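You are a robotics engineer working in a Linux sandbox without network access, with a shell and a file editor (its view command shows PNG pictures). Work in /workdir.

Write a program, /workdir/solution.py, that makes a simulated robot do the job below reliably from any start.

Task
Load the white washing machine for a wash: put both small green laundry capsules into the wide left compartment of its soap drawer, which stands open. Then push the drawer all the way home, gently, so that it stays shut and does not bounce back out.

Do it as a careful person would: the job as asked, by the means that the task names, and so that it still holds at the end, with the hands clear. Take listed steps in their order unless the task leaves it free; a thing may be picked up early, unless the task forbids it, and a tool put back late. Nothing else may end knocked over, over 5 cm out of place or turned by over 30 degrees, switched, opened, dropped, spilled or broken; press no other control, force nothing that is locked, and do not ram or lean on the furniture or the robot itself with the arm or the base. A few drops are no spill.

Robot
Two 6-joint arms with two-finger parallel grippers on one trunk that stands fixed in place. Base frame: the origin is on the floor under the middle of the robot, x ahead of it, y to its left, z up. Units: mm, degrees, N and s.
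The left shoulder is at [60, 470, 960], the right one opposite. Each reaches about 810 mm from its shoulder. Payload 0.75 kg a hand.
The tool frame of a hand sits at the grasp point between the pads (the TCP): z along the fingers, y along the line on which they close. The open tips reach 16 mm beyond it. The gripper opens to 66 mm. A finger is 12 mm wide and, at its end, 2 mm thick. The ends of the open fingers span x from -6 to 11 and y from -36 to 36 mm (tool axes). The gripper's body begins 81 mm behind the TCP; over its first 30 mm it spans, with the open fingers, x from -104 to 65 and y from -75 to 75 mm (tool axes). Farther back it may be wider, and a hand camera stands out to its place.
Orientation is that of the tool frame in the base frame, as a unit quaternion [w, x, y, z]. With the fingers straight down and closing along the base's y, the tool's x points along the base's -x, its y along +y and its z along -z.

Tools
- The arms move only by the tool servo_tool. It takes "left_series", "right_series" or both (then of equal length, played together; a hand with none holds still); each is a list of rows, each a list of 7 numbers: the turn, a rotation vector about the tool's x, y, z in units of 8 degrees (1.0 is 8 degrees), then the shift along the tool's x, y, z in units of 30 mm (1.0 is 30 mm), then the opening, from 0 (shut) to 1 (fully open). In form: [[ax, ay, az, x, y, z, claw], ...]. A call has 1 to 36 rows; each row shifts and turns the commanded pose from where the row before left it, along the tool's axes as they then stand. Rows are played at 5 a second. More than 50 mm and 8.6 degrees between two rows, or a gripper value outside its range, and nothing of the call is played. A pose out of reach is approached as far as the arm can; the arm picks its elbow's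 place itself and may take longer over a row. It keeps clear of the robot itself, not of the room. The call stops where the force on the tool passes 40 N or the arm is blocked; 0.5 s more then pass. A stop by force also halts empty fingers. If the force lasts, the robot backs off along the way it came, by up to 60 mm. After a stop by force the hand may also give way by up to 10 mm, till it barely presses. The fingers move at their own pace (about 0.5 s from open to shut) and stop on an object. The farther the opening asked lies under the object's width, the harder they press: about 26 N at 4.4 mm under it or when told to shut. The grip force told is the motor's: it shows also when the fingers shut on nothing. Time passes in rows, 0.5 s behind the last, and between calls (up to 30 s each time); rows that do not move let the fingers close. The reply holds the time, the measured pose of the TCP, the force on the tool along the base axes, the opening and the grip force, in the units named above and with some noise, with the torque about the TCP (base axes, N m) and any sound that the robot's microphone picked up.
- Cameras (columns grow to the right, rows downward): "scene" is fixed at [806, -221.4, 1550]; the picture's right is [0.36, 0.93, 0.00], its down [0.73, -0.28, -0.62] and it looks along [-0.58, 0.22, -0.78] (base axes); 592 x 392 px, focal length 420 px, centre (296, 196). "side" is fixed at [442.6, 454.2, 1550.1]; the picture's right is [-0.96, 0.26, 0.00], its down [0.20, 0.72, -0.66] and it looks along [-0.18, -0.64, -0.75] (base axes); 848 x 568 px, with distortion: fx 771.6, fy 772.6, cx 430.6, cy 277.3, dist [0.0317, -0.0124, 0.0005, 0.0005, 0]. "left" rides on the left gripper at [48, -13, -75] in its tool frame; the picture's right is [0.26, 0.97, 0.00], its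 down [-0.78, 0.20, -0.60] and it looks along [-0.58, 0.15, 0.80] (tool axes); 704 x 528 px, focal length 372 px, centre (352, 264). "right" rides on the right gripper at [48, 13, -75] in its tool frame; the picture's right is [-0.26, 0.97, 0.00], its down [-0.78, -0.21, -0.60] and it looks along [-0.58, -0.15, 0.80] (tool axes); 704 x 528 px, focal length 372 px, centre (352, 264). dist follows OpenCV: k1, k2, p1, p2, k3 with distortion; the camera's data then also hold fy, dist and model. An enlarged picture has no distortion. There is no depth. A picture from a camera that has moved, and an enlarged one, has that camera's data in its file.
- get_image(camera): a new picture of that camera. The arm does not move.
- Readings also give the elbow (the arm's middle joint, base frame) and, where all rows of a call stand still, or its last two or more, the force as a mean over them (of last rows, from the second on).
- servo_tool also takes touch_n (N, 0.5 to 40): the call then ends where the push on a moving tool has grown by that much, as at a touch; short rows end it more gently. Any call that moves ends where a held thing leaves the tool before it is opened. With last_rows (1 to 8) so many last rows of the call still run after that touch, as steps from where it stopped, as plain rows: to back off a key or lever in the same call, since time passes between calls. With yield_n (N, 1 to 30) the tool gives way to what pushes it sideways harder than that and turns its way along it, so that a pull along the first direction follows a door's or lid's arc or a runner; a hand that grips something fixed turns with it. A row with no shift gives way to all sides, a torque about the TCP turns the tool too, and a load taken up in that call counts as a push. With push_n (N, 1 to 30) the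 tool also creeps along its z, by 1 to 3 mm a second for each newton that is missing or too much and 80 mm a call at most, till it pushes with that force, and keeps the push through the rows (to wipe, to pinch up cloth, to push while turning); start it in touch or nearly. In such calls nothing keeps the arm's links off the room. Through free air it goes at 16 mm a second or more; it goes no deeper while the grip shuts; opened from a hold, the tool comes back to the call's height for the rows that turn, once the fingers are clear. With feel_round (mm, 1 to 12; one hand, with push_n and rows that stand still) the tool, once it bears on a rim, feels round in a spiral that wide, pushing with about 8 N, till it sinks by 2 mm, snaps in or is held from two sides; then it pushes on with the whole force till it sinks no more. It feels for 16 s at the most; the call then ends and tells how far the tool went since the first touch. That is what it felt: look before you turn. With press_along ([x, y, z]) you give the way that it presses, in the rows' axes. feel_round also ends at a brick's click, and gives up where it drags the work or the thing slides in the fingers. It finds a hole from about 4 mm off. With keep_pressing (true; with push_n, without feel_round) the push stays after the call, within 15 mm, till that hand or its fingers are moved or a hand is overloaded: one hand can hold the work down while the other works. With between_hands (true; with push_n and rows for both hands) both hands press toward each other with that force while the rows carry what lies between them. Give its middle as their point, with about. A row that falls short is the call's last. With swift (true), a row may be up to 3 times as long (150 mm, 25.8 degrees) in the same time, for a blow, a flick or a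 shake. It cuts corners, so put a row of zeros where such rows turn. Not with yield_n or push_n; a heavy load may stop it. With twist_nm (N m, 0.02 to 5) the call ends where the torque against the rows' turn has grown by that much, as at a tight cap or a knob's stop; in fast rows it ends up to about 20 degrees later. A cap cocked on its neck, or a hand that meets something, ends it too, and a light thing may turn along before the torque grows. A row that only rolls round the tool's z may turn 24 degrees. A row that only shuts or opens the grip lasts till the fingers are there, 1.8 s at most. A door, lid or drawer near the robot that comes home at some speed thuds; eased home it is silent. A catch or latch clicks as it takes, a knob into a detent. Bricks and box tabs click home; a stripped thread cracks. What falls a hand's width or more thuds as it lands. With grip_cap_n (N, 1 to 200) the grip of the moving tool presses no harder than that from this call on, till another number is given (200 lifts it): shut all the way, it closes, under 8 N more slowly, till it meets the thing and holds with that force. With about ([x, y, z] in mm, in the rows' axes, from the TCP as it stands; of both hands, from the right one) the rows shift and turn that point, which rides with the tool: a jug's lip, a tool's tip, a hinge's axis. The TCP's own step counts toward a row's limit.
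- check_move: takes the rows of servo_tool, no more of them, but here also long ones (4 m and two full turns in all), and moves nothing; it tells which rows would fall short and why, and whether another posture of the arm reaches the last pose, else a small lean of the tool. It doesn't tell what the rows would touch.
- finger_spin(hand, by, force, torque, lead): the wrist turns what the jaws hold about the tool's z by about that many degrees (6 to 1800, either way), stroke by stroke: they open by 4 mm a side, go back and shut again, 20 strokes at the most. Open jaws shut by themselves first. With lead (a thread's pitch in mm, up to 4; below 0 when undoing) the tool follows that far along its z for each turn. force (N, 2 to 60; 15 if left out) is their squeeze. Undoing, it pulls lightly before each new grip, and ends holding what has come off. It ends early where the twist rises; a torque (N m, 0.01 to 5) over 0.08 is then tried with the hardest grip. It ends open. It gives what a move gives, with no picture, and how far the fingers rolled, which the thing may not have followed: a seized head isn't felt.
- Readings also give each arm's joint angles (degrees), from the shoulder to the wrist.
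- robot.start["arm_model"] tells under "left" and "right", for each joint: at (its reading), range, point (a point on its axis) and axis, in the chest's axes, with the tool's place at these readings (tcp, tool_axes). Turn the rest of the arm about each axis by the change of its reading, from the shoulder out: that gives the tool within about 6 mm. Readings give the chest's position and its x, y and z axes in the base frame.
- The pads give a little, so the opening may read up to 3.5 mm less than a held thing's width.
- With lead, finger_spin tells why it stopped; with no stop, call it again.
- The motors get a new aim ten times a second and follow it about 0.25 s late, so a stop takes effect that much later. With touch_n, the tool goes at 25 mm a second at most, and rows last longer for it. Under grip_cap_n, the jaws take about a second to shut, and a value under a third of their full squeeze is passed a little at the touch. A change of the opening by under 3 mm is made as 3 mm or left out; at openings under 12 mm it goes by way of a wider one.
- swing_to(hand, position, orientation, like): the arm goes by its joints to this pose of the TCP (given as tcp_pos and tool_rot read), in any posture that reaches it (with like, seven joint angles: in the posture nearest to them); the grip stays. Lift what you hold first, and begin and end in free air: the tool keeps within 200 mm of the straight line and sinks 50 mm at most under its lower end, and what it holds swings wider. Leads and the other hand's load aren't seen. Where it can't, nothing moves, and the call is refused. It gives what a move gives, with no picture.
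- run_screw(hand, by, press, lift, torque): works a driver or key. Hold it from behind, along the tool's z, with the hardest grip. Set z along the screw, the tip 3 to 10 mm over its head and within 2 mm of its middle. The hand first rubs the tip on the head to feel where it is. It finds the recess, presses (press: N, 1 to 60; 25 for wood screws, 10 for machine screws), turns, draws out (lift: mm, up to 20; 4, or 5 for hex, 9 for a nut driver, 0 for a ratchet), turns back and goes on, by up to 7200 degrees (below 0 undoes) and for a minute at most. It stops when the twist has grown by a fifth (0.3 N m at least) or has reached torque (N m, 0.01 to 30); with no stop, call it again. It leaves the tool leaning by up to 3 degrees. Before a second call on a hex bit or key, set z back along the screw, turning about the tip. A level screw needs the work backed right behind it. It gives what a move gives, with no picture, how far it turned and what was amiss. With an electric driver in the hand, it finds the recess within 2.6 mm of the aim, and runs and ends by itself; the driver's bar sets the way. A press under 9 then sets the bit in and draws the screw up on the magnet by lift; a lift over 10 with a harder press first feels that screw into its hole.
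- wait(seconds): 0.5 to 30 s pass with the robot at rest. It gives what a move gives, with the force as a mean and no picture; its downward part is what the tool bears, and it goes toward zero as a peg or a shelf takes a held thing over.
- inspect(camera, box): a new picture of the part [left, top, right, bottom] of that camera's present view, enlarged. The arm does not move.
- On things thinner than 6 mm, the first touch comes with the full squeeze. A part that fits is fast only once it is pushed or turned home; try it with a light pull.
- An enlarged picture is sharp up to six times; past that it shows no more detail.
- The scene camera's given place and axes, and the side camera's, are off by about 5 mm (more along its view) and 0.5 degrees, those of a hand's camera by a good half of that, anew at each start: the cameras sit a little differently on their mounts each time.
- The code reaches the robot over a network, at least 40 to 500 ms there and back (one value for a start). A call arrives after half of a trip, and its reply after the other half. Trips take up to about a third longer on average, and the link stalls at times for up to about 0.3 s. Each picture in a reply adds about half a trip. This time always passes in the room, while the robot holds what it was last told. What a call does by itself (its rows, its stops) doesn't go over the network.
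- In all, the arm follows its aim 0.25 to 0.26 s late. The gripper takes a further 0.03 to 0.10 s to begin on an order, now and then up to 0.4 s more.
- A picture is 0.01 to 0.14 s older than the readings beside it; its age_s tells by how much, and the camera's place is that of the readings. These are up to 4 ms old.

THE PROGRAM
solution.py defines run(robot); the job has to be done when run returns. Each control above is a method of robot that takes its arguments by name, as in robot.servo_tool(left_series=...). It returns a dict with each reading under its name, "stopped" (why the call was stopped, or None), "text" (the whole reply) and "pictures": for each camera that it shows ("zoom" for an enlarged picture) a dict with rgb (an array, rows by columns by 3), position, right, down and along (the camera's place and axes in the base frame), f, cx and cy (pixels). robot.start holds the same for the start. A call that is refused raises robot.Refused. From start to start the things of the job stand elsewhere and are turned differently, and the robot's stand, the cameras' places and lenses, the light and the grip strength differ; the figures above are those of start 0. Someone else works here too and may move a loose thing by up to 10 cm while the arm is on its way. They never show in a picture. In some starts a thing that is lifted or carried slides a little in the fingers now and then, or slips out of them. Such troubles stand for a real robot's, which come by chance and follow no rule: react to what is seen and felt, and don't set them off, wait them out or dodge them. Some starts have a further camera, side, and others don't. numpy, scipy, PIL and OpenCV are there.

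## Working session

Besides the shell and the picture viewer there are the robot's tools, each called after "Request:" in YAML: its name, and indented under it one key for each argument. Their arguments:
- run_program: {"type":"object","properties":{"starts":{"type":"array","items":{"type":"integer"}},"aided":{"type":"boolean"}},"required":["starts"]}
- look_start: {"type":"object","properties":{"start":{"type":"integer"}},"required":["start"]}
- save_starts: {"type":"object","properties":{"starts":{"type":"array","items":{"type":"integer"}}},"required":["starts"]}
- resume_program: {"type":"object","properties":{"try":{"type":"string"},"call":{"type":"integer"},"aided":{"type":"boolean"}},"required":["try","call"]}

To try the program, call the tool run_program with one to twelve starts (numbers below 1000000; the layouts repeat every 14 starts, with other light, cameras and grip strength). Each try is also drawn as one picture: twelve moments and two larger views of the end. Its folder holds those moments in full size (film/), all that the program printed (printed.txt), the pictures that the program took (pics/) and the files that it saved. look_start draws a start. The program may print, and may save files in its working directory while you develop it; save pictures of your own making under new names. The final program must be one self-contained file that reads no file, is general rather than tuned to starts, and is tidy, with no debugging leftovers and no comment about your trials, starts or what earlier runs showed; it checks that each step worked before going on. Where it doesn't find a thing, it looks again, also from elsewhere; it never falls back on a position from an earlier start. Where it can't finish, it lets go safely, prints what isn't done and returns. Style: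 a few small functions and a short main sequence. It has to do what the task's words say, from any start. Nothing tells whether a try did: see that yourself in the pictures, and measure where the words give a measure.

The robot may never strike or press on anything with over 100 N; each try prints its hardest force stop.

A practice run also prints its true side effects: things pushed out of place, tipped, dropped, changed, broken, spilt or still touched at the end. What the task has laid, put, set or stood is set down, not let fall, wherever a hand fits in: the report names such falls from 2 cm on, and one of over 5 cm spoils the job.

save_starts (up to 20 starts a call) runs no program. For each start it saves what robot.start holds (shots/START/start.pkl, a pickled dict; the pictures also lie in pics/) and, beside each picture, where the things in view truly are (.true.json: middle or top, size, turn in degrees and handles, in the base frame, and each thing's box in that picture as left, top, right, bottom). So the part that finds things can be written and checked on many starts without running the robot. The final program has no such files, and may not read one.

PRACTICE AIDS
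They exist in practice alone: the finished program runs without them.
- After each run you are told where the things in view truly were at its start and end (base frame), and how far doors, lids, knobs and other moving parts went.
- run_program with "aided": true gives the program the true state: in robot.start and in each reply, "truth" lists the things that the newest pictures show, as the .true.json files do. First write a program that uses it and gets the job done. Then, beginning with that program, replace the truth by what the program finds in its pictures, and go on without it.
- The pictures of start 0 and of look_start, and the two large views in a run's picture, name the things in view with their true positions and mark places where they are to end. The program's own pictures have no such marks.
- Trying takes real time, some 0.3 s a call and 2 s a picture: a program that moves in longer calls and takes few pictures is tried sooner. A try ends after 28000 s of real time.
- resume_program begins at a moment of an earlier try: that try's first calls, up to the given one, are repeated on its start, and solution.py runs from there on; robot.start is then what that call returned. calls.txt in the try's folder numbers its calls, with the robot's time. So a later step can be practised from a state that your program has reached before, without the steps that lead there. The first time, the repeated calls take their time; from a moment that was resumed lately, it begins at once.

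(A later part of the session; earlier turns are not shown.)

View /workdir/v/a.png

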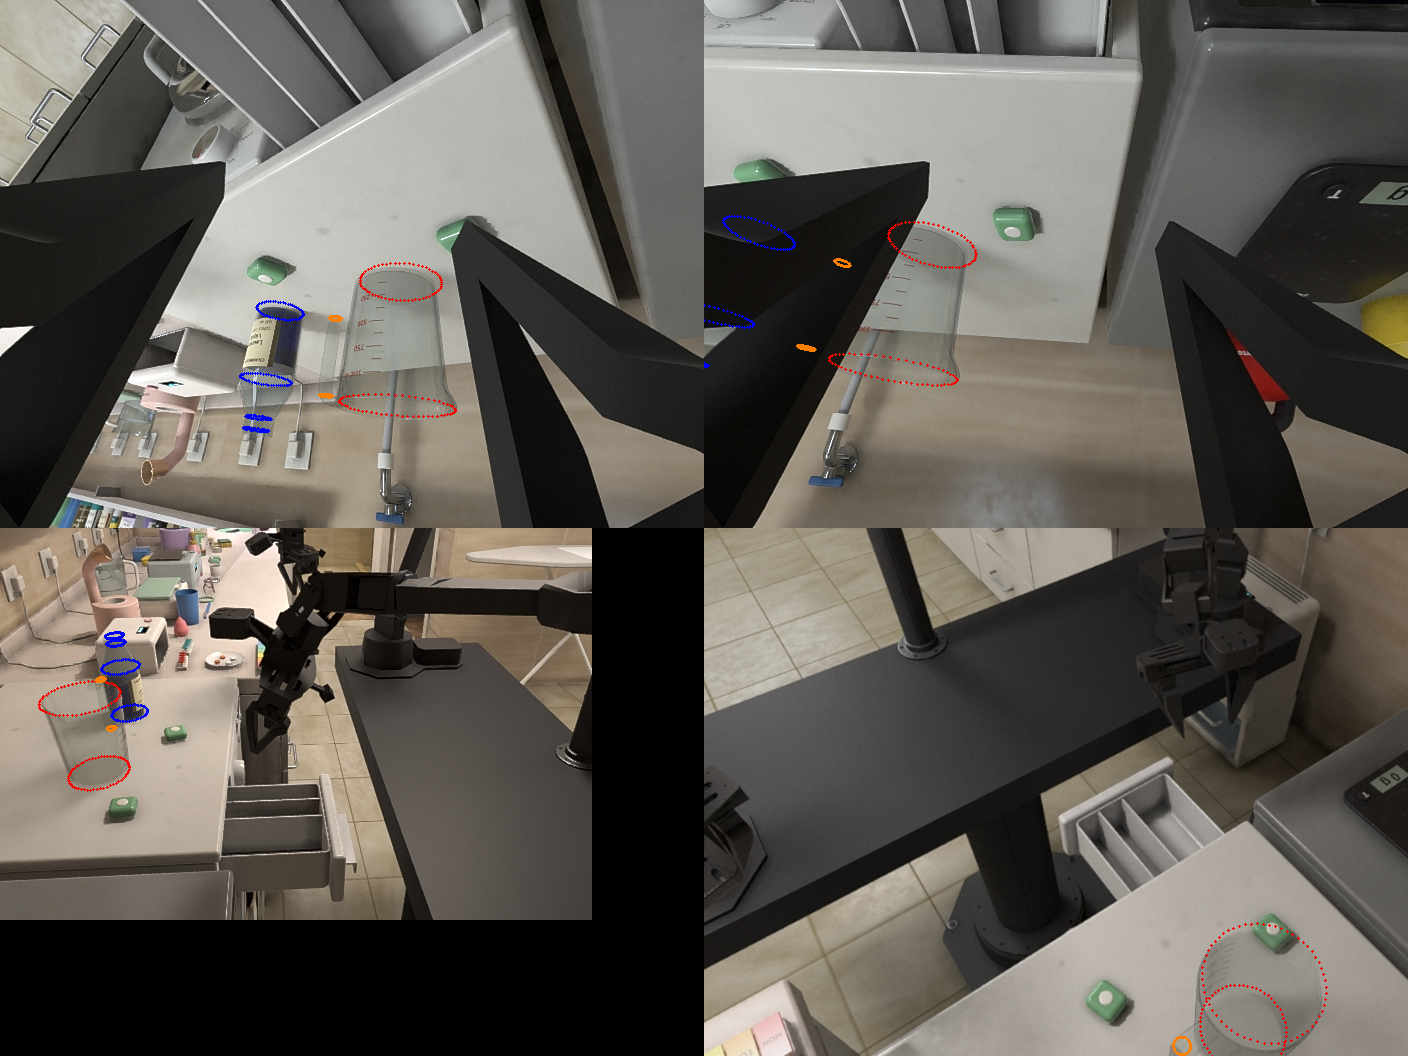

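```bash
cd /workdir && cat build.sh && wc -l see.py act.py dev.py && cat see.py
```

```text
#!/bin/sh
cd /workdir
cat see.py act.py > final.py
if [ "$1" = dev ]; then cat final.py dev.py > solution.py; else cp final.py solution.py; fi
python -c "import solution"
  352 see.py
  454 act.py
   56 dev.py
  862 total
"""Loads two laundry capsules into the washer's soap drawer and eases the drawer shut.

Places are kept in the machine's frame (mm, degrees): the origin is on the floor under the front
edge of its top, in line with the middle of the wide compartment; x points into the machine, z up.
"""
import itertools
from collections import namedtuple
from contextlib import suppress

import cv2
import numpy as np
from numpy.linalg import inv, norm
from scipy.ndimage import maximum_filter
from scipy.spatial.transform import Rotation

# The washer. The drawer's parts are given as they lie when it is shut.
TOP_Z, RIM_Z, DIVIDER_Z, FLOOR_Z = 850.0, 814.2, 812.3, 741.0
TOP = np.array([[0, -528, 826], [560, 70, TOP_Z]])
PANEL = np.array([[-2.6, -146, 728], [17.5, 66.7, 824]])
TRAY = np.array([[19.3, -128.1, FLOOR_Z], [220, 42.9, RIM_Z]])
DIVIDERS_Y = (-42.9, -86.9)
EDGE_RADIUS, FULLY_OPEN = 6.0, 200.0

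# The loose things: half sizes of a capsule, and (radius, height) outlines of what stands by.
CAPSULE, CAPSULE_RADIUS = np.array([20.0, 18.0, 8.6]), 6.9
JUG = ((50, 0), (60, 145))
JUG_HANDLE, JUG_HANDLE_OUT = ((8, 30), (8, 130)), 100
BOTTLE = ((36, 0), (36, 105), (17, 155), (17, 170))

# Outline edges of one open finger in the tool frame; the other is its mirror image.
FINGER_EDGES = (((8.5, 33.1, 16.4), (-2.3, 33.1, 16.3)), ((-2.3, 33.1, 16.3), (-20.6, 38.1, -35)),
                ((8.3, 37.5, 12), (13.8, 49, -15)))

# The hand, in the tool frame: the pads' middle, their lowest corner, and balls that cover it.
PINCH, FINGERTIP, TIP_CORNER = np.array([[3, 0, 10], [3, 0, 16.4], [8.5, 0, 16.4]])
HAND_BALLS = np.array([[3, side * y, z, radius] for side in (-1, 1)
                       for y, z, radius in ((35, 8, 8), (42, -15, 15), (50, -50, 28), (50, -100, 36))]
                      + [[55, 0, -80, 24], [-85, 0, -118, 42], [0, 0, -150, 48], [0, 0, -210, 50]])
WIDEST, GRIP_FORCE = 66.0, 10.0

# The arm: its joints among the readings, how far friction lets each lag, and the wrist's reach.
JOINTS, FRICTION_LAG = [0, 1, 3, 4, 5, 6], np.array([0.14, 1.08, 0.58, 0.16, 0.4, 0.2])
WRIST, EASY_REACH, FULL_REACH = 200.0, 570.0, 597.0
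CARRY_Z, MIDDLE_X = TOP_Z + 42, -83.0
HANDOVER_COST, ATTEMPTS = 7, 12

Belief = namedtuple("Belief", "values doubt")
Capsule = namedtuple("Capsule", "centre yaw certainty")
Grasp = namedtuple("Grasp", "cost tool")
X, Y, Z = np.eye(3)


# ---------------------------------------------------------------- geometry

def pose(at=(0, 0, 0), turn=(0, 0, 0)):
    """A 4 x 4 pose from a place and a rotation vector."""
    matrix = np.eye(4)
    matrix[:3, :3], matrix[:3, 3] = cv2.Rodrigues(np.radians(np.array(turn, float)))[0], at
    return matrix


def apply(matrix, points):
    return points @ matrix[:3, :3].T + matrix[:3, 3]


def turn_of(rotation):
    return Rotation.from_matrix(rotation).as_rotvec(degrees=True)


def unit(vectors):
    return vectors / (norm(vectors, axis=-1, keepdims=True) + 1e-9)


def level(degrees):
    """Level unit vectors with these headings."""
    angle = np.radians(degrees)
    return np.stack([np.cos(angle), np.sin(angle), 0 * angle], -1)


def grid(xs, ys, z):
    return np.stack(np.meshgrid(xs, ys, [z], indexing="ij"), -1)[:, :, 0].astype(float)


def spread(*deviations):
    return np.diag(np.square(deviations))


def refine(misfit, values, prior, tolerance, weight):
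    """One robust Gauss-Newton step from the values, given a prior belief; returns the new belief."""
    errors, trust = misfit(values), inv(prior.doubt)
    slopes = np.array([(misfit(values + step) - errors) / 0.01 for step in 0.01 * np.eye(len(values))])
    weighted = slopes * weight / (tolerance ** 2 + errors ** 2)
    doubt = inv(weighted @ slopes.T + trust)
    return Belief(values - doubt @ (weighted @ errors + trust @ (values - prior.values)), doubt)


# ---------------------------------------------------------------- pictures

def camera_pose(picture):
    axes = Rotation.from_matrix(np.transpose([picture[k] for k in ("right", "down", "along")]))
    return pose(picture["position"], axes.as_rotvec(degrees=True))


class View:
    """A picture, the maps made from it, and its camera's pose."""

    def __init__(self, picture):
        self.camera, self.f = camera_pose(picture), picture["f"]
        self.centre = np.array([picture["cx"], picture["cy"]]) - 0.5
        rgb = np.array(picture["rgb"], np.float32)
        if "dist" in picture:
            lens, ideal = (np.array([[self.f, 0, self.centre[0]], [0, fy, self.centre[1]], [0, 0, 1]])
                           for fy in (picture["fy"], self.f))
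            rgb = cv2.undistort(rgb, lens, np.array(picture["dist"], float), None, ideal)
        self.shade = cv2.GaussianBlur(np.log(rgb.mean(2) + 20), (0, 0), 0.8)
        red, green, blue = cv2.split(cv2.GaussianBlur(rgb, (0, 0), 0.8))
        self.green = (green - np.maximum(red, blue)) / (np.maximum(green, 30) + 12)
        self.dark = cv2.dilate(np.float32(np.maximum(red, green) < 48), np.ones((7, 7)))
        dy, dx = np.gradient(self.shade)
        tensor = cv2.GaussianBlur(np.dstack([dy * dy - dx * dx, -2 * dx * dy, dx * dx + dy * dy]), (0, 0), 1.5)
        self.grain = tensor[..., :2] / (tensor[..., 2:] + 0.008 ** 2)

    @property
    def eye(self):
        return self.camera[:3, 3]

    def pixels(self, points, camera=None):
        local = apply(inv(self.camera if camera is None else camera), points)
        return self.centre + self.f * local[..., :2] / np.maximum(local[..., 2:], 1)

    def rays(self, pixels):
        return np.insert((pixels - self.centre) / self.f, 2, 1, axis=-1) @ self.camera[:3, :3].T

    def shows(self, pixels, margin=4):
        return ((pixels > margin) & (pixels < np.array(self.shade.shape[::-1]) - 1 - margin)).all(-1)

    @staticmethod
    def read(image, pixels):
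        return cv2.remap(image, np.float32(np.clip(pixels, -9, 9999)), None, cv2.INTER_LINEAR)

    def agreement(self, points, directions):
        """How well the picture's edges run along each row of model points (0 for none, up to 1)."""
        pixels = self.pixels(points)
        u, v = np.moveaxis(unit(self.pixels(points + directions) - pixels), -1, 0)
        grain = self.read(self.grain, pixels)
        return (grain[..., 0] * (u * u - v * v) + grain[..., 1] * 2 * u * v).mean(-1)


# ---------------------------------------------------------------- edge models

Edges = namedtuple("Edges", "points directions ridge sliding")


def sample_lines(lines, spacing):
    """Edge samples along lines (from, to, is a bright ridge, slides with the drawer)."""
    parts = []
    for start, end, ridge, sliding in lines:
        span = np.subtract(end, start)
        points = np.linspace(start, end, int(norm(span) / spacing) + 4)[1:-1]
        parts.append((points, *(np.array([each] * len(points)) for each in (unit(span), ridge, sliding))))
    return Edges(*map(np.concatenate, zip(*parts)))


def box_outline(box, eye):
    """The lines along which a box with rounded edges stands out, seen from the eye."""
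    core = box + [[EDGE_RADIUS], [-EDGE_RADIUS]]
    for axis, i, j, side in itertools.product(range(3), (0, 1), (0, 1), (-1, 1)):
        u, v = (axis + 1) % 3, (axis + 2) % 3
        ends = core.copy()
        ends[:, u], ends[:, v] = core[i, u], core[j, v]
        across = side * unit(np.cross(eye - ends[0], np.eye(3)[axis]))
        normal = side * unit(np.cross(eye - ends[0] - EDGE_RADIUS * across, np.eye(3)[axis]))
        if normal[u] * (i - 0.5) > 0 and normal[v] * (j - 0.5) > 0:
            yield ends + EDGE_RADIUS * normal


def hidden_by(box, points, eye):
    crossings = (box[:, None] - points) / (eye - points + 1e-9)
    return crossings.min(0).max(1).clip(0) < crossings.max(0).min(1).clip(max=1)


def machine_edges(eye, opening):
    """The edges of the washer's top and its drawer that can be seen from the eye."""
    panel, tray = PANEL - opening * X, TRAY - opening * X
    (front, right, _), (_, left, _) = tray
    walls = [(left, RIM_Z), (right, RIM_Z)] + [(y, DIVIDER_Z) for y in DIVIDERS_Y]
    lines = [((front + 10, y, z), (30, y, z), True, False) for y, z in walls]
    lines.append(((front, right + 10, RIM_Z), (front, left - 10, RIM_Z), True, True))
    lines += [(a, b, False, True) for a, b in box_outline(panel, eye)]
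    lines += [(a, np.minimum(b, (300, 999, 999)), False, False) for a, b in box_outline(TOP, eye)
              if a[0] < 20 and b[1] > 0 and b[2] == a[2]]
    edges = sample_lines(lines, 7)
    solids = [box + [[3], [-3]] for box in (TOP, panel, tray, TOP + [[20, 0, -800], [0, 0, -10]])]
    seen = ~np.any([hidden_by(box, edges.points, eye) for box in solids], 0)
    return Edges(*(part[seen] for part in edges))


def match_edges(view, edges, camera, reach):
    """For each edge sample: the nearest fitting pixel across it, its normal and a weight."""
    pixels = view.pixels(edges.points, camera)
    along = unit(view.pixels(edges.points + edges.directions, camera) - pixels)
    across, offsets = along @ [[0, 1], [-1, 0]], np.arange(-reach, reach + 0.1, 0.5 + (reach > 12))
    probes = pixels[:, None] + offsets[:, None] * across[:, None]
    width = np.where(edges.ridge, np.maximum(1.8, 2 * view.f / norm(edges.points - camera[:3, 3], axis=1)), 1)
    before, middle, after = (sum(view.read(view.shade, probes + (side * width[:, None] * across + k * along)[:, None])
                                 for k in (-2, 0, 2)) / 3 for side in (-1, 0, 1))
    ridge = 1.5 * (middle - np.maximum(before, after)) + 0.25 * (2 * middle - before - after)
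    strength = np.where(edges.ridge[:, None], ridge, abs(before - after)) * view.shows(probes)
    best = np.arange(len(pixels)), (strength * np.exp(-(offsets / reach) ** 2)).argmax(1)
    return probes[best], across, np.clip((strength[best] - 0.04) / 0.12, 0, 1) * (abs(offsets[best[1]]) < reach - 0.6)


def fit_edges(view, model, camera_for, prior, reaches, nudge=0):
    """Fits values that place the camera, the last of them the drawer's opening, to a model's edges.

    Returns the new belief and how many edge samples agree with it.
    """
    values = prior.values + nudge
    for reach in reaches:
        opening, camera = values[-1], camera_for(values)
        edges = model(camera[:3, 3], opening)
        found, across, weight = match_edges(view, edges, camera, reach)

        def misfit(trial):
            points = edges.points - np.outer(edges.sliding, X) * (trial[-1] - opening)
            return ((view.pixels(points, camera_for(trial)) - found) * across).sum(1)

        for _ in range(2):
            values, doubt = refine(misfit, values, prior, max(reach / 5, 0.8), 0.15 * weight)
    return Belief(values, doubt), weight[abs(misfit(values)) < 1.2].sum()


# ---------------------------------------------------------------- finding things

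def align_fixed_view(view, machine, opening):
    """Moves a fixed camera's view into the machine's frame and trims it to the edges that it sees."""
    rough, middle = inv(machine) @ view.camera, pose((-80, -40, RIM_Z))

    def camera_for(values):
        return middle @ pose(values[:3], values[3:6]) @ inv(middle) @ rough

    prior = Belief(np.r_[np.zeros(6), opening], spread(15, 15, 5, 0.4, 0.4, 3, 10))
    fit, support = fit_edges(view, machine_edges, camera_for, prior, np.array([18, 14, 10, 7, 5, 5]) * view.f / 900)
    return camera_for(fit.values), fit.values[-1], support


def aligned(views, machine, opening):
    """Those of the fixed cameras' views that could be brought into the machine's frame."""
    for view in views:
        view.camera, _, support = align_fixed_view(view, machine, opening)
        if support > 60:
            yield view


def machine_guesses(view):
    """The likeliest poses of the machine in the base frame, from the drawer's edges in one view."""
    places, guesses = grid(np.arange(320, 650, 6), np.arange(-400, 480, 6), 0), []
    edges = Edges(*(part[::2] for part in machine_edges(view.eye - places.mean((0, 1)), 0.9 * FULLY_OPEN)))
    for yaw in (-12, -6, 0, 6, 12):
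        turned = pose(turn=yaw * Z)
        scores = view.agreement(places.reshape(-1, 1, 3) + apply(turned, edges.points),
                                apply(turned, edges.directions)).reshape(places.shape[:2])
        peaks = scores == maximum_filter(scores, 5)
        guesses += [(score, (*place, yaw)) for score, place in zip(scores[peaks], places[peaks])]
    return [pose(guess[:3], guess[3] * Z) for _, guess in sorted(guesses, reverse=True)[:6]]


def find_machine(views):
    """The machine's pose in the base frame and the drawer's opening, or None."""
    fits = [(*align_fixed_view(view, guess, 0.9 * FULLY_OPEN), view)
            for view in views for guess in machine_guesses(view)]
    camera, opening, support, view = max(fits, key=lambda fit: fit[2])
    if support < 110:
        return None
    found = view.camera @ inv(camera)
    return pose(apply(found, RIM_Z * Z) * (1, 1, 0), turn_of(found[:3, :3]) * Z), opening


def fit_capsule(view, outline, guess):
    """Fits a lying capsule to the lines that touch its outline in the picture."""
    outward = level(np.arange(0, 360, 7.5))[:, :2]
    touching = outline[(outline @ outward.T).argmax(0)] + 0.25 * outward
    free = view.shows(touching, 2) & (view.read(view.dark, (touching + 2 * outward)[None])[0] < 0.5)
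    normals = unit(np.cross(view.rays(touching + outward @ [[0, 1], [-1, 0]]), view.rays(touching)))
    millimetres_per_pixel = norm(guess - view.eye) / view.f

    def misfit(values):
        axes = np.array([level(values[3]), level(values[3] + 90), Z])
        extent = abs(normals @ axes.T) @ (CAPSULE - CAPSULE_RADIUS) + CAPSULE_RADIUS
        return normals @ (values[:3] - view.eye) + extent

    fits, tolerance = [], 0.4 + 0.5 * millimetres_per_pixel
    for yaw in range(0, 180, 30):
        values, _ = prior = Belief(np.r_[guess, yaw], spread(99, 99, 4, 999))
        for scale in (8, 4, 2, 1, 1, 1):
            values, _ = refine(misfit, values, prior, scale * tolerance, 0.2 * free)
        fits.append((np.mean(free / (1 + (misfit(values) / tolerance) ** 2)), *values))
    certainty, *centre, yaw = max(fits)
    return Capsule(np.array(centre), yaw, certainty)


def find_capsules(view):
    """The capsules that a view shows on the machine's top."""
    blobs = cv2.morphologyEx(np.uint8(view.green > 0.1), cv2.MORPH_CLOSE, np.ones((5, 5)))
    count, labels, stats, middles = cv2.connectedComponentsWithStats(blobs)
    capsules = []
    for label, ray in zip(range(1, count), view.rays(middles[1:])):
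        depth = (TOP_Z + CAPSULE[2] - view.eye[2]) / min(ray[2], -1e-3)
        guess, size = view.eye + depth * ray, stats[label, cv2.CC_STAT_AREA] * (depth / view.f) ** 2
        if 250 < size < 5000 and np.all((guess > TOP[0] - 5)[:2] & (guess < TOP[1] + 100)[:2]):
            blob = labels == label
            outline = np.argwhere(blob & (view.green > 0.5 * np.percentile(view.green[blob], 70)))[:, ::-1]
            capsules.append(fit_capsule(view, outline, guess))
    return [capsule for capsule in capsules if capsule.certainty > 0.3]


def capsules_in(views):
    """Each capsule once, as its surest view shows it."""
    capsules = []
    for capsule in sorted((each for view in views for each in find_capsules(view)), key=lambda c: -c.certainty):
        if all(norm((capsule.centre - other.centre)[:2]) > 32 for other in capsules):
            capsules.append(capsule)
    return capsules


def upright_scores(views, outline, places, rings=True):
    """How well a round, upright thing with this outline fits the views at each of the places."""
    total, feet, around = 0, places.reshape(-1, 1, 3), np.arange(0, 360, 20)
    radii, heights = np.transpose(outline)
    up = np.linspace(heights[0], heights[-1], 14)[1:-1, None]
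    wide, wider = np.interp(up, heights, radii), np.interp(up + 1, heights, radii)
    for view in views:
        side = unit(np.cross(feet - view.eye, Z))
        parts = [(feet + sign * wide * side + up * Z, sign * (wider - wide) * side + Z) for sign in (-1, 1)]
        if rings:
            parts += [(feet + radii[k] * level(around) + heights[k] * Z, level(around + 90)) for k in (0, -1)]
        scores = np.mean([view.agreement(*part) for part in parts], 0).reshape(places.shape[:-1])
        total += maximum_filter(scores, 3).clip(0) ** 2
    return total


def find_obstacles(views):
    """The jug, its handle and the bottle as upright cylinders: rows of x, y, radius and top."""
    def best(outline, places, rings=True):
        scores = upright_scores(views, outline, places, rings)
        return places.reshape(-1, 3)[scores.argmax()]

    places = grid(np.arange(50, 500, 5), np.arange(TOP[0, 1] + 45, TOP[1, 1] - 40, 5), TOP_Z)
    bottle, jug = best(BOTTLE, places), best(JUG, places)
    handle = best(JUG_HANDLE, jug + JUG_HANDLE_OUT * level(np.arange(0, 360, 3)), rings=False)
    return np.array([[*bottle[:2], 38, TOP_Z + 170], [*jug[:2], 64, TOP_Z + 145],
                     [*(0.88 * handle + 0.12 * jug)[:2], 26, TOP_Z + 145]])
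```

```bash
cd /workdir && cat act.py
```

```text
def green_in_compartment(view, opening):
    """The green spots on the wide compartment's floor, one for every 4 square millimetres."""
    spots = grid(np.arange(TRAY[0, 0] - opening, 10, 2), np.arange(-44, 45, 2), FLOOR_Z + 12)
    return spots[view.read(view.green, view.pixels(spots)) > 0.1]


# ---------------------------------------------------------------- the arms

class Setback(Exception):
    """A step did not work."""


def aim(at, heading, tilt=0.0, lean=0.0, point=(0, 0, 0)):
    """A hand's pose with this point of it at a place: fingers down, but tilted towards the heading
    and leant towards the back of the machine."""
    return pose(at, -lean * Y) @ pose(turn=heading * Z) @ pose(turn=(180 - tilt) * Y) @ pose(np.negative(point))


def drawn_back(tool, distance):
    return tool @ pose(-distance * Z)


def raised(tool, height):
    return pose(height * Z) @ tool


def gap_between(start, end):
    """The distance and the angle from one pose to another."""
    return norm((end - start)[:3, 3]), norm(turn_of(start[:3, :3].T @ end[:3, :3]))


def blend(start, end, part):
    return pose(part * (end - start)[:3, 3]) @ start @ pose(turn=part * turn_of(start[:3, :3].T @ end[:3, :3]))


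def between(start, end, step, turn=4.0):
    """Evenly spaced poses from the start, which is left out, to the end."""
    count = int(max(np.divide(gap_between(start, end), (step, turn)))) + 1
    return [blend(start, end, k / count) for k in range(1, count + 1)]


class Arm:
    """One arm. From its camera it learns its errors: how far each joint is off its reading, and the
    machine off its supposed place. The drawer's opening is kept with them, as the last value."""

    def __init__(self, robot, side):
        start, model = robot.start, robot.start["arm_model"][side]
        self.robot, self.side, self.sign = robot, side, 1 if side == "left" else -1
        self.zero, self.limits, self.pivots, self.axes = (np.array(model[key])[JOINTS]
                                                          for key in ("at", "range", "point", "axis"))
        self.hand = pose(model["tcp"], turn_of(np.transpose(model["tool_axes"])))
        self.chest = pose(start["chest position"], turn_of(np.transpose(start["chest axes"])))
        self.machine, self.lag, self.claw, self.calibrated = np.eye(4), np.zeros(6), 1.0, False
        self.errors = Belief(np.zeros(9), spread(1.2, 1.2, 1.2, 3, 3, 3, 7, 7, 2.5))
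        self.note(start)
        self.lens = self.mount = inv(self.forward(self.joints)[0]) @ camera_pose(start["pictures"][side])

    @property
    def frame(self):
        return pose((*self.errors.values[6:8], 0)) @ inv(self.machine)

    @property
    def opening(self):
        return self.errors.values[-1]

    @property
    def tool(self):
        return self.tool_for(self.errors.values)

    @property
    def shoulder(self):
        return apply(self.frame @ self.chest, self.pivots[1])

    @property
    def holding(self):
        return self.claw == 0 and 20 < self.width < 50

    def tool_for(self, errors):
        return pose((*errors[6:8], 0)) @ inv(self.machine) @ self.forward(self.joints + errors[:6])[0]

    def forward(self, joints):
        """The tool's pose in the base frame, and how it changes with each joint."""
        link, hinges = self.chest, []
        for pivot, axis, angle in zip(self.pivots, self.axes, joints - self.zero):
            hinges.append((apply(link, pivot), link[:3, :3] @ axis))
            link = link @ pose(pivot, angle * axis) @ pose(-pivot)
        tool, (pivots, axes) = link @ self.hand, np.swapaxes(hinges, 0, 1)
        return tool, np.hstack([np.radians(np.cross(axes, tool[:3, 3] - pivots)), axes])

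    def solve(self, goal, joints):
        """The joint angles near the given ones for a pose in the base frame."""
        for _ in range(20):
            tool, slopes = self.forward(joints)
            error = np.r_[(goal - tool)[:3, 3], turn_of(goal[:3, :3] @ tool[:3, :3].T)]
            if norm(error) < 0.02:
                break
            change = np.linalg.solve(slopes @ slopes.T + 0.003 * np.eye(6), slopes @ error)
            joints = np.clip(joints + change / max(1, abs(change).max() / 10), *self.limits.T)
        return joints

    def stretch(self, tool):
        return norm(drawn_back(tool, WRIST)[:3, 3] - self.shoulder)

    def within_reach(self, tool):
        """The pose, drawn towards the shoulder as far as is needed to reach it."""
        while self.stretch(tool) > EASY_REACH:
            tool = pose(5 * unit(self.shoulder - tool[:3, 3]) * (1, 1, 0)) @ tool
        return tool

    def note(self, reply):
        at, turn, angles, self.width = (reply[f"{self.side}_{key}"]
                                        for key in ("tcp_pos", "tool_rot", "joint angles", "grip_width"))
        reading = pose(at, Rotation.from_quat(np.roll(turn, -1)).as_rotvec(degrees=True))
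        self.joints, self.clicked = self.solve(reading, np.array(angles)[JOINTS]), "click" in reply["text"]

    def play(self, steps, **options):
        """Plays relative steps; tells why they were stopped, if they were."""
        rows = [np.r_[turn_of(step[:3, :3]) / 8, step[:3, 3] / 30, self.claw].tolist() for step in steps]
        for first in range(0, len(rows), 36):
            reply = self.robot.servo_tool(**{f"{self.side}_series": rows[first:first + 36]}, **options)
            self.note(reply)
            if reply["stopped"]:
                return reply["stopped"]
        return None

    def move(self, *goals, step=20.0):
        """Goes straight from goal to goal and eases to a halt, leading each joint by its friction's lag."""
        path = [self.tool]
        for goal in goals:
            path += between(path[-1], goal, step)
        path[-1:] = [blend(*path[-2:], part) for part in (0.55, 0.85, 1)]
        joints, lag, offsets = self.joints, self.lag, self.errors.values[:6]
        commands = [self.forward(joints + lag)[0]]
        for waypoint in path[1:]:
            change = self.solve(inv(self.frame) @ waypoint, joints + offsets) - offsets - joints
            joints, lag = joints + change, np.clip(lag + 8 * change, -FRICTION_LAG, FRICTION_LAG)
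            commands += between(commands[-1], self.forward(joints + lag)[0], 45, 8)
        stopped = self.play([inv(before) @ after for before, after in zip(commands, commands[1:])])
        self.lag = np.clip(lag + joints - self.joints, -FRICTION_LAG, FRICTION_LAG)
        if stopped:
            raise Setback(f"the {self.side} arm was stopped ({stopped})")

    def settle(self, *goals, step=20.0, tolerance=6.0):
        """Moves, and makes up for what it falls short of the last goal."""
        self.move(*goals, step=step)
        for _ in range(2):
            if gap_between(self.tool, goals[-1])[0] > tolerance:
                self.move(goals[-1], step=step)

    def grip(self, width, force=GRIP_FORCE):
        self.claw = min(width / WIDEST, 1.0)
        self.play([np.eye(4)] * 2, grip_cap_n=force)

    def rise(self, z):
        self.move(raised(self.tool, max(z - self.tool[2, 3], 0)), step=10)

    def park(self):
        self.move(self.frame @ aim((300, 380 * self.sign, 1050), -20 * self.sign))

    def look(self):
        view = View(self.robot.get_image(camera=self.side)["pictures"][self.side])
        self.joints = self.solve(view.camera @ inv(self.lens), self.joints)
        view.camera = self.tool @ self.mount
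        return view

    def find_fingers(self, view):
        """Learns where the camera sits on the hand from the open fingers in its picture."""
        def mount_for(values):
            return self.lens @ pose(values[:3], values[3:6])

        edges = sample_lines([(*(np.array(edge) * (1, sign, 1)), False, False)
                              for edge in FINGER_EDGES for sign in (-1, 1)], 2)
        prior = Belief(np.zeros(7), spread(3, 3, 3, 0.3, 0.3, 0.3, 1))
        self.mount = mount_for(fit_edges(view, lambda *_: edges, mount_for, prior, (25, 20, 14, 10, 7, 5, 4))[0].values)

    def find_self(self, view):
        """Learns the errors from the washer's edges in a view; tells whether it saw enough of them."""
        def best_fit(nudges, reaches):
            return max((fit_edges(view, machine_edges, lambda errors: self.tool_for(errors) @ self.mount,
                                  prior, reaches, nudge) for nudge in nudges), key=lambda fit: fit[1])

        prior = Belief(self.errors.values, self.errors.doubt + spread(*[0.15] * 6, 0, 0, 1))
        each, rough = np.eye(9), 0
        if not self.calibrated:
            nudges = [roll * each[3] + pitch * each[4] for roll, pitch in itertools.product((-4, 0, 4), repeat=2)]
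            rough = best_fit(nudges, (24, 18, 14, 10, 7, 5))[0].values - prior.values
        shifts = (-5, 0, 5) if self.calibrated else range(-24, 25, 6)
        errors, support = best_fit([rough + shift * each[6] for shift in shifts], (12, 9, 7, 5, 4))
        enough = support > (45 if self.calibrated else 90)
        if enough:
            self.errors, self.calibrated = errors, True
        view.camera = self.tool @ self.mount
        return enough


# ---------------------------------------------------------------- planning

def clearance(tools, obstacles):
    """The least gap between the hand, in any of these poses, and the obstacles."""
    balls = np.vstack([apply(tool, HAND_BALLS[:, :3]) for tool in tools])[:, None]
    aside = norm(balls[..., :2] - obstacles[:, :2], axis=-1) - obstacles[:, 2]
    gaps = np.hypot(aside.clip(0), (balls[..., 2] - obstacles[:, 3]).clip(0))
    return (gaps.min(1, initial=999) - np.tile(HAND_BALLS[:, 3], len(tools))).min()


def overlook(arm):
    return arm.within_reach(aim((-95, 68 * arm.sign - 40, 1005), -90 * arm.sign))


def edge_of_top(arm):
    return arm.within_reach(aim((45, 0, CARRY_Z), -55 * arm.sign, 25, point=PINCH))


def in_compartment(arm, x, z):
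    """The pose for a capsule at this place, with the hand leaning clear of the compartment's ends."""
    return aim((x, -6 * arm.sign, z), -90 * arm.sign, 8, np.clip(0.6 * (x - MIDDLE_X), -14, 14), PINCH)


def pushing(arm, x, z=808.0):
    """The pose for the fingertips at the drawer's front; the hand leans back as the top's edge nears."""
    return aim((x, -25, z), -90 * arm.sign, 0, np.interp(x, (-190, -60), (20, 40)), FINGERTIP)


def grasp_pose(centre, heading, tilt):
    """The pose that has a capsule between the pads, with the fingertips just off the top."""
    tool = aim(centre, heading, tilt, point=PINCH)
    return raised(tool, centre[2] - 6.5 - apply(tool, TIP_CORNER)[2])


def plan_grasp(arm, capsule, obstacles, current=None):
    """The arm's best way to take a capsule, by preference near its current pose; or none, at infinite cost."""
    bearing, choices = np.degrees(np.arctan2(*(capsule.centre - arm.shoulder)[1::-1])), []
    for swing, tilt in itertools.product(range(-68, 69, 4), range(18, 55, 4)):
        tool, skew = grasp_pose(capsule.centre, bearing + swing, tilt), (bearing + swing - capsule.yaw + 45) % 90 - 45
        stretch = arm.stretch(tool)
        if stretch < FULL_REACH:
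            turn = 0 if current is None else gap_between(current, tool)[1]
            burdens = skew / 8, swing / 40, (tilt - 28) / 14, max(stretch - EASY_REACH, 0) / 12, turn / 20
            choices.append(Grasp(norm(burdens) ** 2, tool))
    best = Grasp(np.inf, None)
    for cost, tool in sorted(choices, key=lambda grasp: grasp.cost):
        if cost > best.cost:
            break
        gap = clearance([tool, drawn_back(tool, 90), *between(drawn_back(tool, 45), edge_of_top(arm), 60, 30)],
                        obstacles)
        cost += (max(25 - gap, 0) / 7) ** 2
        if gap > 0 and cost < best.cost:
            best = Grasp(cost, tool)
    return best


def easiest(arm, found):
    """The cost of the arm's easiest grasp among capsules and their obstacles, and that pair."""
    return min(((plan_grasp(arm, *each).cost, *each) for each in found),
               key=lambda choice: choice[0], default=(np.inf, None, None))


def plan_handover(giver, taker, obstacles):
    """The giver's pose for setting a capsule down on the top where the taker reaches it well."""
    middle, plans = (giver.shoulder + taker.shoulder) / 2, []
    for x, y in itertools.product((55, 90), middle[1] + np.arange(-120, 121, 40)):
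        capsule = Capsule(np.array([x, min(y, TOP[1, 1] - 50), TOP_Z + CAPSULE[2] + 2]), 45, 1)
        give, take = (plan_grasp(arm, capsule, obstacles) for arm in (giver, taker))
        plans.append(Grasp(give.cost + take.cost + x / 100, give.tool))
    best = min(plans, key=lambda plan: plan.cost)
    if best.cost == np.inf:
        raise Setback("there is no free place that both arms reach")
    return best.tool


# ---------------------------------------------------------------- the steps

def pick(arm, capsule, obstacles):
    """Closes in on a capsule, looking again at each stage, and grips it; returns the hand's pose."""
    grasp = plan_grasp(arm, capsule, obstacles).tool
    for distance in (90, 34, 34, 34, 34):
        arm.settle(drawn_back(grasp, distance))
        expected = capsule.centre
        capsule = min(find_capsules(arm.look()), key=lambda each: norm(each.centre - expected), default=None)
        if capsule is None or norm(capsule.centre - expected) > 30:
            raise Setback("a capsule was no longer where it had been seen")
        grasp = plan_grasp(arm, capsule, obstacles, arm.tool).tool
        if grasp is None:
            raise Setback("a capsule lies out of reach")
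        if distance < 90 and max(gap_between(arm.tool, drawn_back(grasp, distance))) < 10:
            arm.settle(grasp, step=7)
            arm.grip(0)
            if arm.holding:
                return grasp
            raise Setback("the fingers missed a capsule")
    raise Setback("the hand did not line up with a capsule")


def set_on_top(arm, spot):
    arm.settle(raised(spot, 35), step=15)
    arm.settle(spot, step=6, tolerance=4)
    arm.grip(WIDEST)
    arm.move(drawn_back(spot, 70), step=12)


def set_in_compartment(arm, green):
    """Sets the held capsule down in the end of the wide compartment that is freer of green."""
    back_is_taken = len(green) > 75 and green[:, 0].mean() > MIDDLE_X
    x = TRAY[0, 0] - arm.opening + 53 if back_is_taken else -60
    arm.settle(edge_of_top(arm), in_compartment(arm, x, CARRY_Z), step=15)
    arm.find_self(arm.look())
    for z in (RIM_Z + 15, FLOOR_Z + 19):
        arm.settle(in_compartment(arm, x, z), step=8, tolerance=4)
    if not arm.holding or arm.tool[2, 3] > FLOOR_Z + 46:
        raise Setback("a capsule did not get down into the compartment")
    arm.grip(arm.width + 14)
    arm.move(in_compartment(arm, x, CARRY_Z), step=10)


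def push_drawer_home(arm):
    """Eases the drawer in with shut fingers and presses it, bit by bit, till its catch has taken."""
    start = PANEL[0, 0] - arm.opening - 28
    arm.grip(0)
    arm.move(pushing(arm, start, 870))
    arm.settle(pushing(arm, start), step=10)
    arm.move(pushing(arm, max(start, -60)), step=6)
    arm.move(pushing(arm, -16), step=3)
    with suppress(Setback):
        for _ in range(12):
            caught = arm.clicked
            arm.move(pose(2.5 * X) @ arm.tool)
            if caught:
                break
    arm.move(pushing(arm, -45), pushing(arm, -70, 900))
    arm.grip(WIDEST)


# ---------------------------------------------------------------- the job

class Laundry:
    """The two arms and what is known of the washer.

    The placer is the arm nearer the drawer; the helper brings it capsules that lie beyond its reach.
    """

    def __init__(self, robot):
        self.robot, self.arms = robot, [Arm(robot, side) for side in ("left", "right")]
        self.placer = self.helper = self.active = self.picked_at = None
        self.green, self.loaded = np.zeros((0, 3)), 0

    def fixed_views(self):
        return [View(self.robot.get_image(camera=name)["pictures"][name])
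                for name in ("scene", "side") if name in self.robot.start["pictures"]]

    def find_washer(self):
        for arm in self.arms:
            arm.park()
        found = find_machine(self.fixed_views())
        if found is None:
            raise Setback("the washer's open drawer is not to be seen")
        for arm in self.arms:
            arm.machine, arm.errors.values[-1] = found
        self.placer, self.helper = sorted(self.arms, key=lambda arm: abs(arm.shoulder[1]))

    def look_at_drawer(self, arm):
        """Brings this arm over the drawer, with the other out of the way; returns its view from there."""
        if self.active not in (None, arm):
            self.active.park()
        self.active = arm
        for shift in (0, 30, -30):
            arm.move(arm.within_reach(pose((shift, shift * arm.sign, abs(shift))) @ overlook(arm)))
            view = arm.look()
            if not arm.calibrated:
                arm.find_fingers(view)
            if arm.find_self(view):
                return view
        raise Setback(f"the {arm.side} hand's camera does not make out the drawer")

    def count_loaded(self):
        green = green_in_compartment(self.look_at_drawer(self.placer), self.placer.opening)
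        self.loaded += len(green) > len(self.green) + 100
        self.green = green
        return self.loaded

    def survey(self, arm):
        """Looks over the top; returns each capsule on it with the obstacles to taking it."""
        views = []
        for headings in ((-50, -15), (-80, -32, 15)):
            for heading in headings:
                arm.move(arm.within_reach(aim((-70, 130 * arm.sign - 100, 1020), heading * arm.sign, 25)))
                views.append(arm.look())
                arm.find_self(views[-1])
            views += aligned(self.fixed_views(), arm.machine, arm.opening)
            if capsules := capsules_in(views):
                break
        obstacles = np.vstack([*([*each.centre[:2], 24, TOP_Z + 18] for each in capsules), find_obstacles(views)])
        return [(capsule, np.delete(obstacles, index, 0)) for index, capsule in enumerate(capsules)]

    def choose(self):
        """The arm to use next, its capsule and the obstacles to it."""
        found = self.survey(self.placer)
        cost, *choice = easiest(self.placer, found)
        if cost < easiest(self.helper, found)[0] + HANDOVER_COST:
            return self.placer, *choice
        self.look_at_drawer(self.helper)
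        cost, *choice = easiest(self.helper, self.survey(self.helper))
        if cost == np.inf:
            raise Setback("no capsule is to be seen within reach")
        return self.helper, *choice

    def fetch_capsule(self):
        """Brings a capsule into the compartment, or else within the placer's reach."""
        arm, capsule, obstacles = self.choose()
        spot = plan_handover(arm, self.placer, obstacles) if arm is self.helper else None
        self.picked_at = pick(arm, capsule, obstacles)
        arm.settle(raised(drawn_back(self.picked_at, 22), 18), step=8)
        if arm is self.helper:
            set_on_top(arm, spot)
        else:
            set_in_compartment(arm, self.green)

    def withdraw(self):
        """Lifts the working hand clear and opens it; a capsule still in it is first put back."""
        arm = self.active
        if arm.holding:
            arm.rise(CARRY_Z + 10)
            if arm.tool[0, 3] < 0:
                arm.move(edge_of_top(arm), step=15)
            set_on_top(arm, raised(self.picked_at, 2))
        arm.rise(930)
        arm.grip(WIDEST)

    def load_capsules(self):
        for _ in range(ATTEMPTS):
            if self.count_loaded() == 2:
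                return
            try:
                self.fetch_capsule()
            except Setback as setback:
                print(f"Trying again: {setback}.")
            self.withdraw()
        raise Setback("the capsules could not both be loaded")

    def shut_drawer(self):
        push_drawer_home(self.placer)
        self.placer.move(overlook(self.placer))
        self.placer.look()
        self.placer.move(aim((-130, -20, 930), -50 * self.placer.sign, 10))
        self.placer.look()


def run(robot):
    job = Laundry(robot)
    job.find_washer()
    job.load_capsules()
    job.shut_drawer()
    job.placer.park()
```

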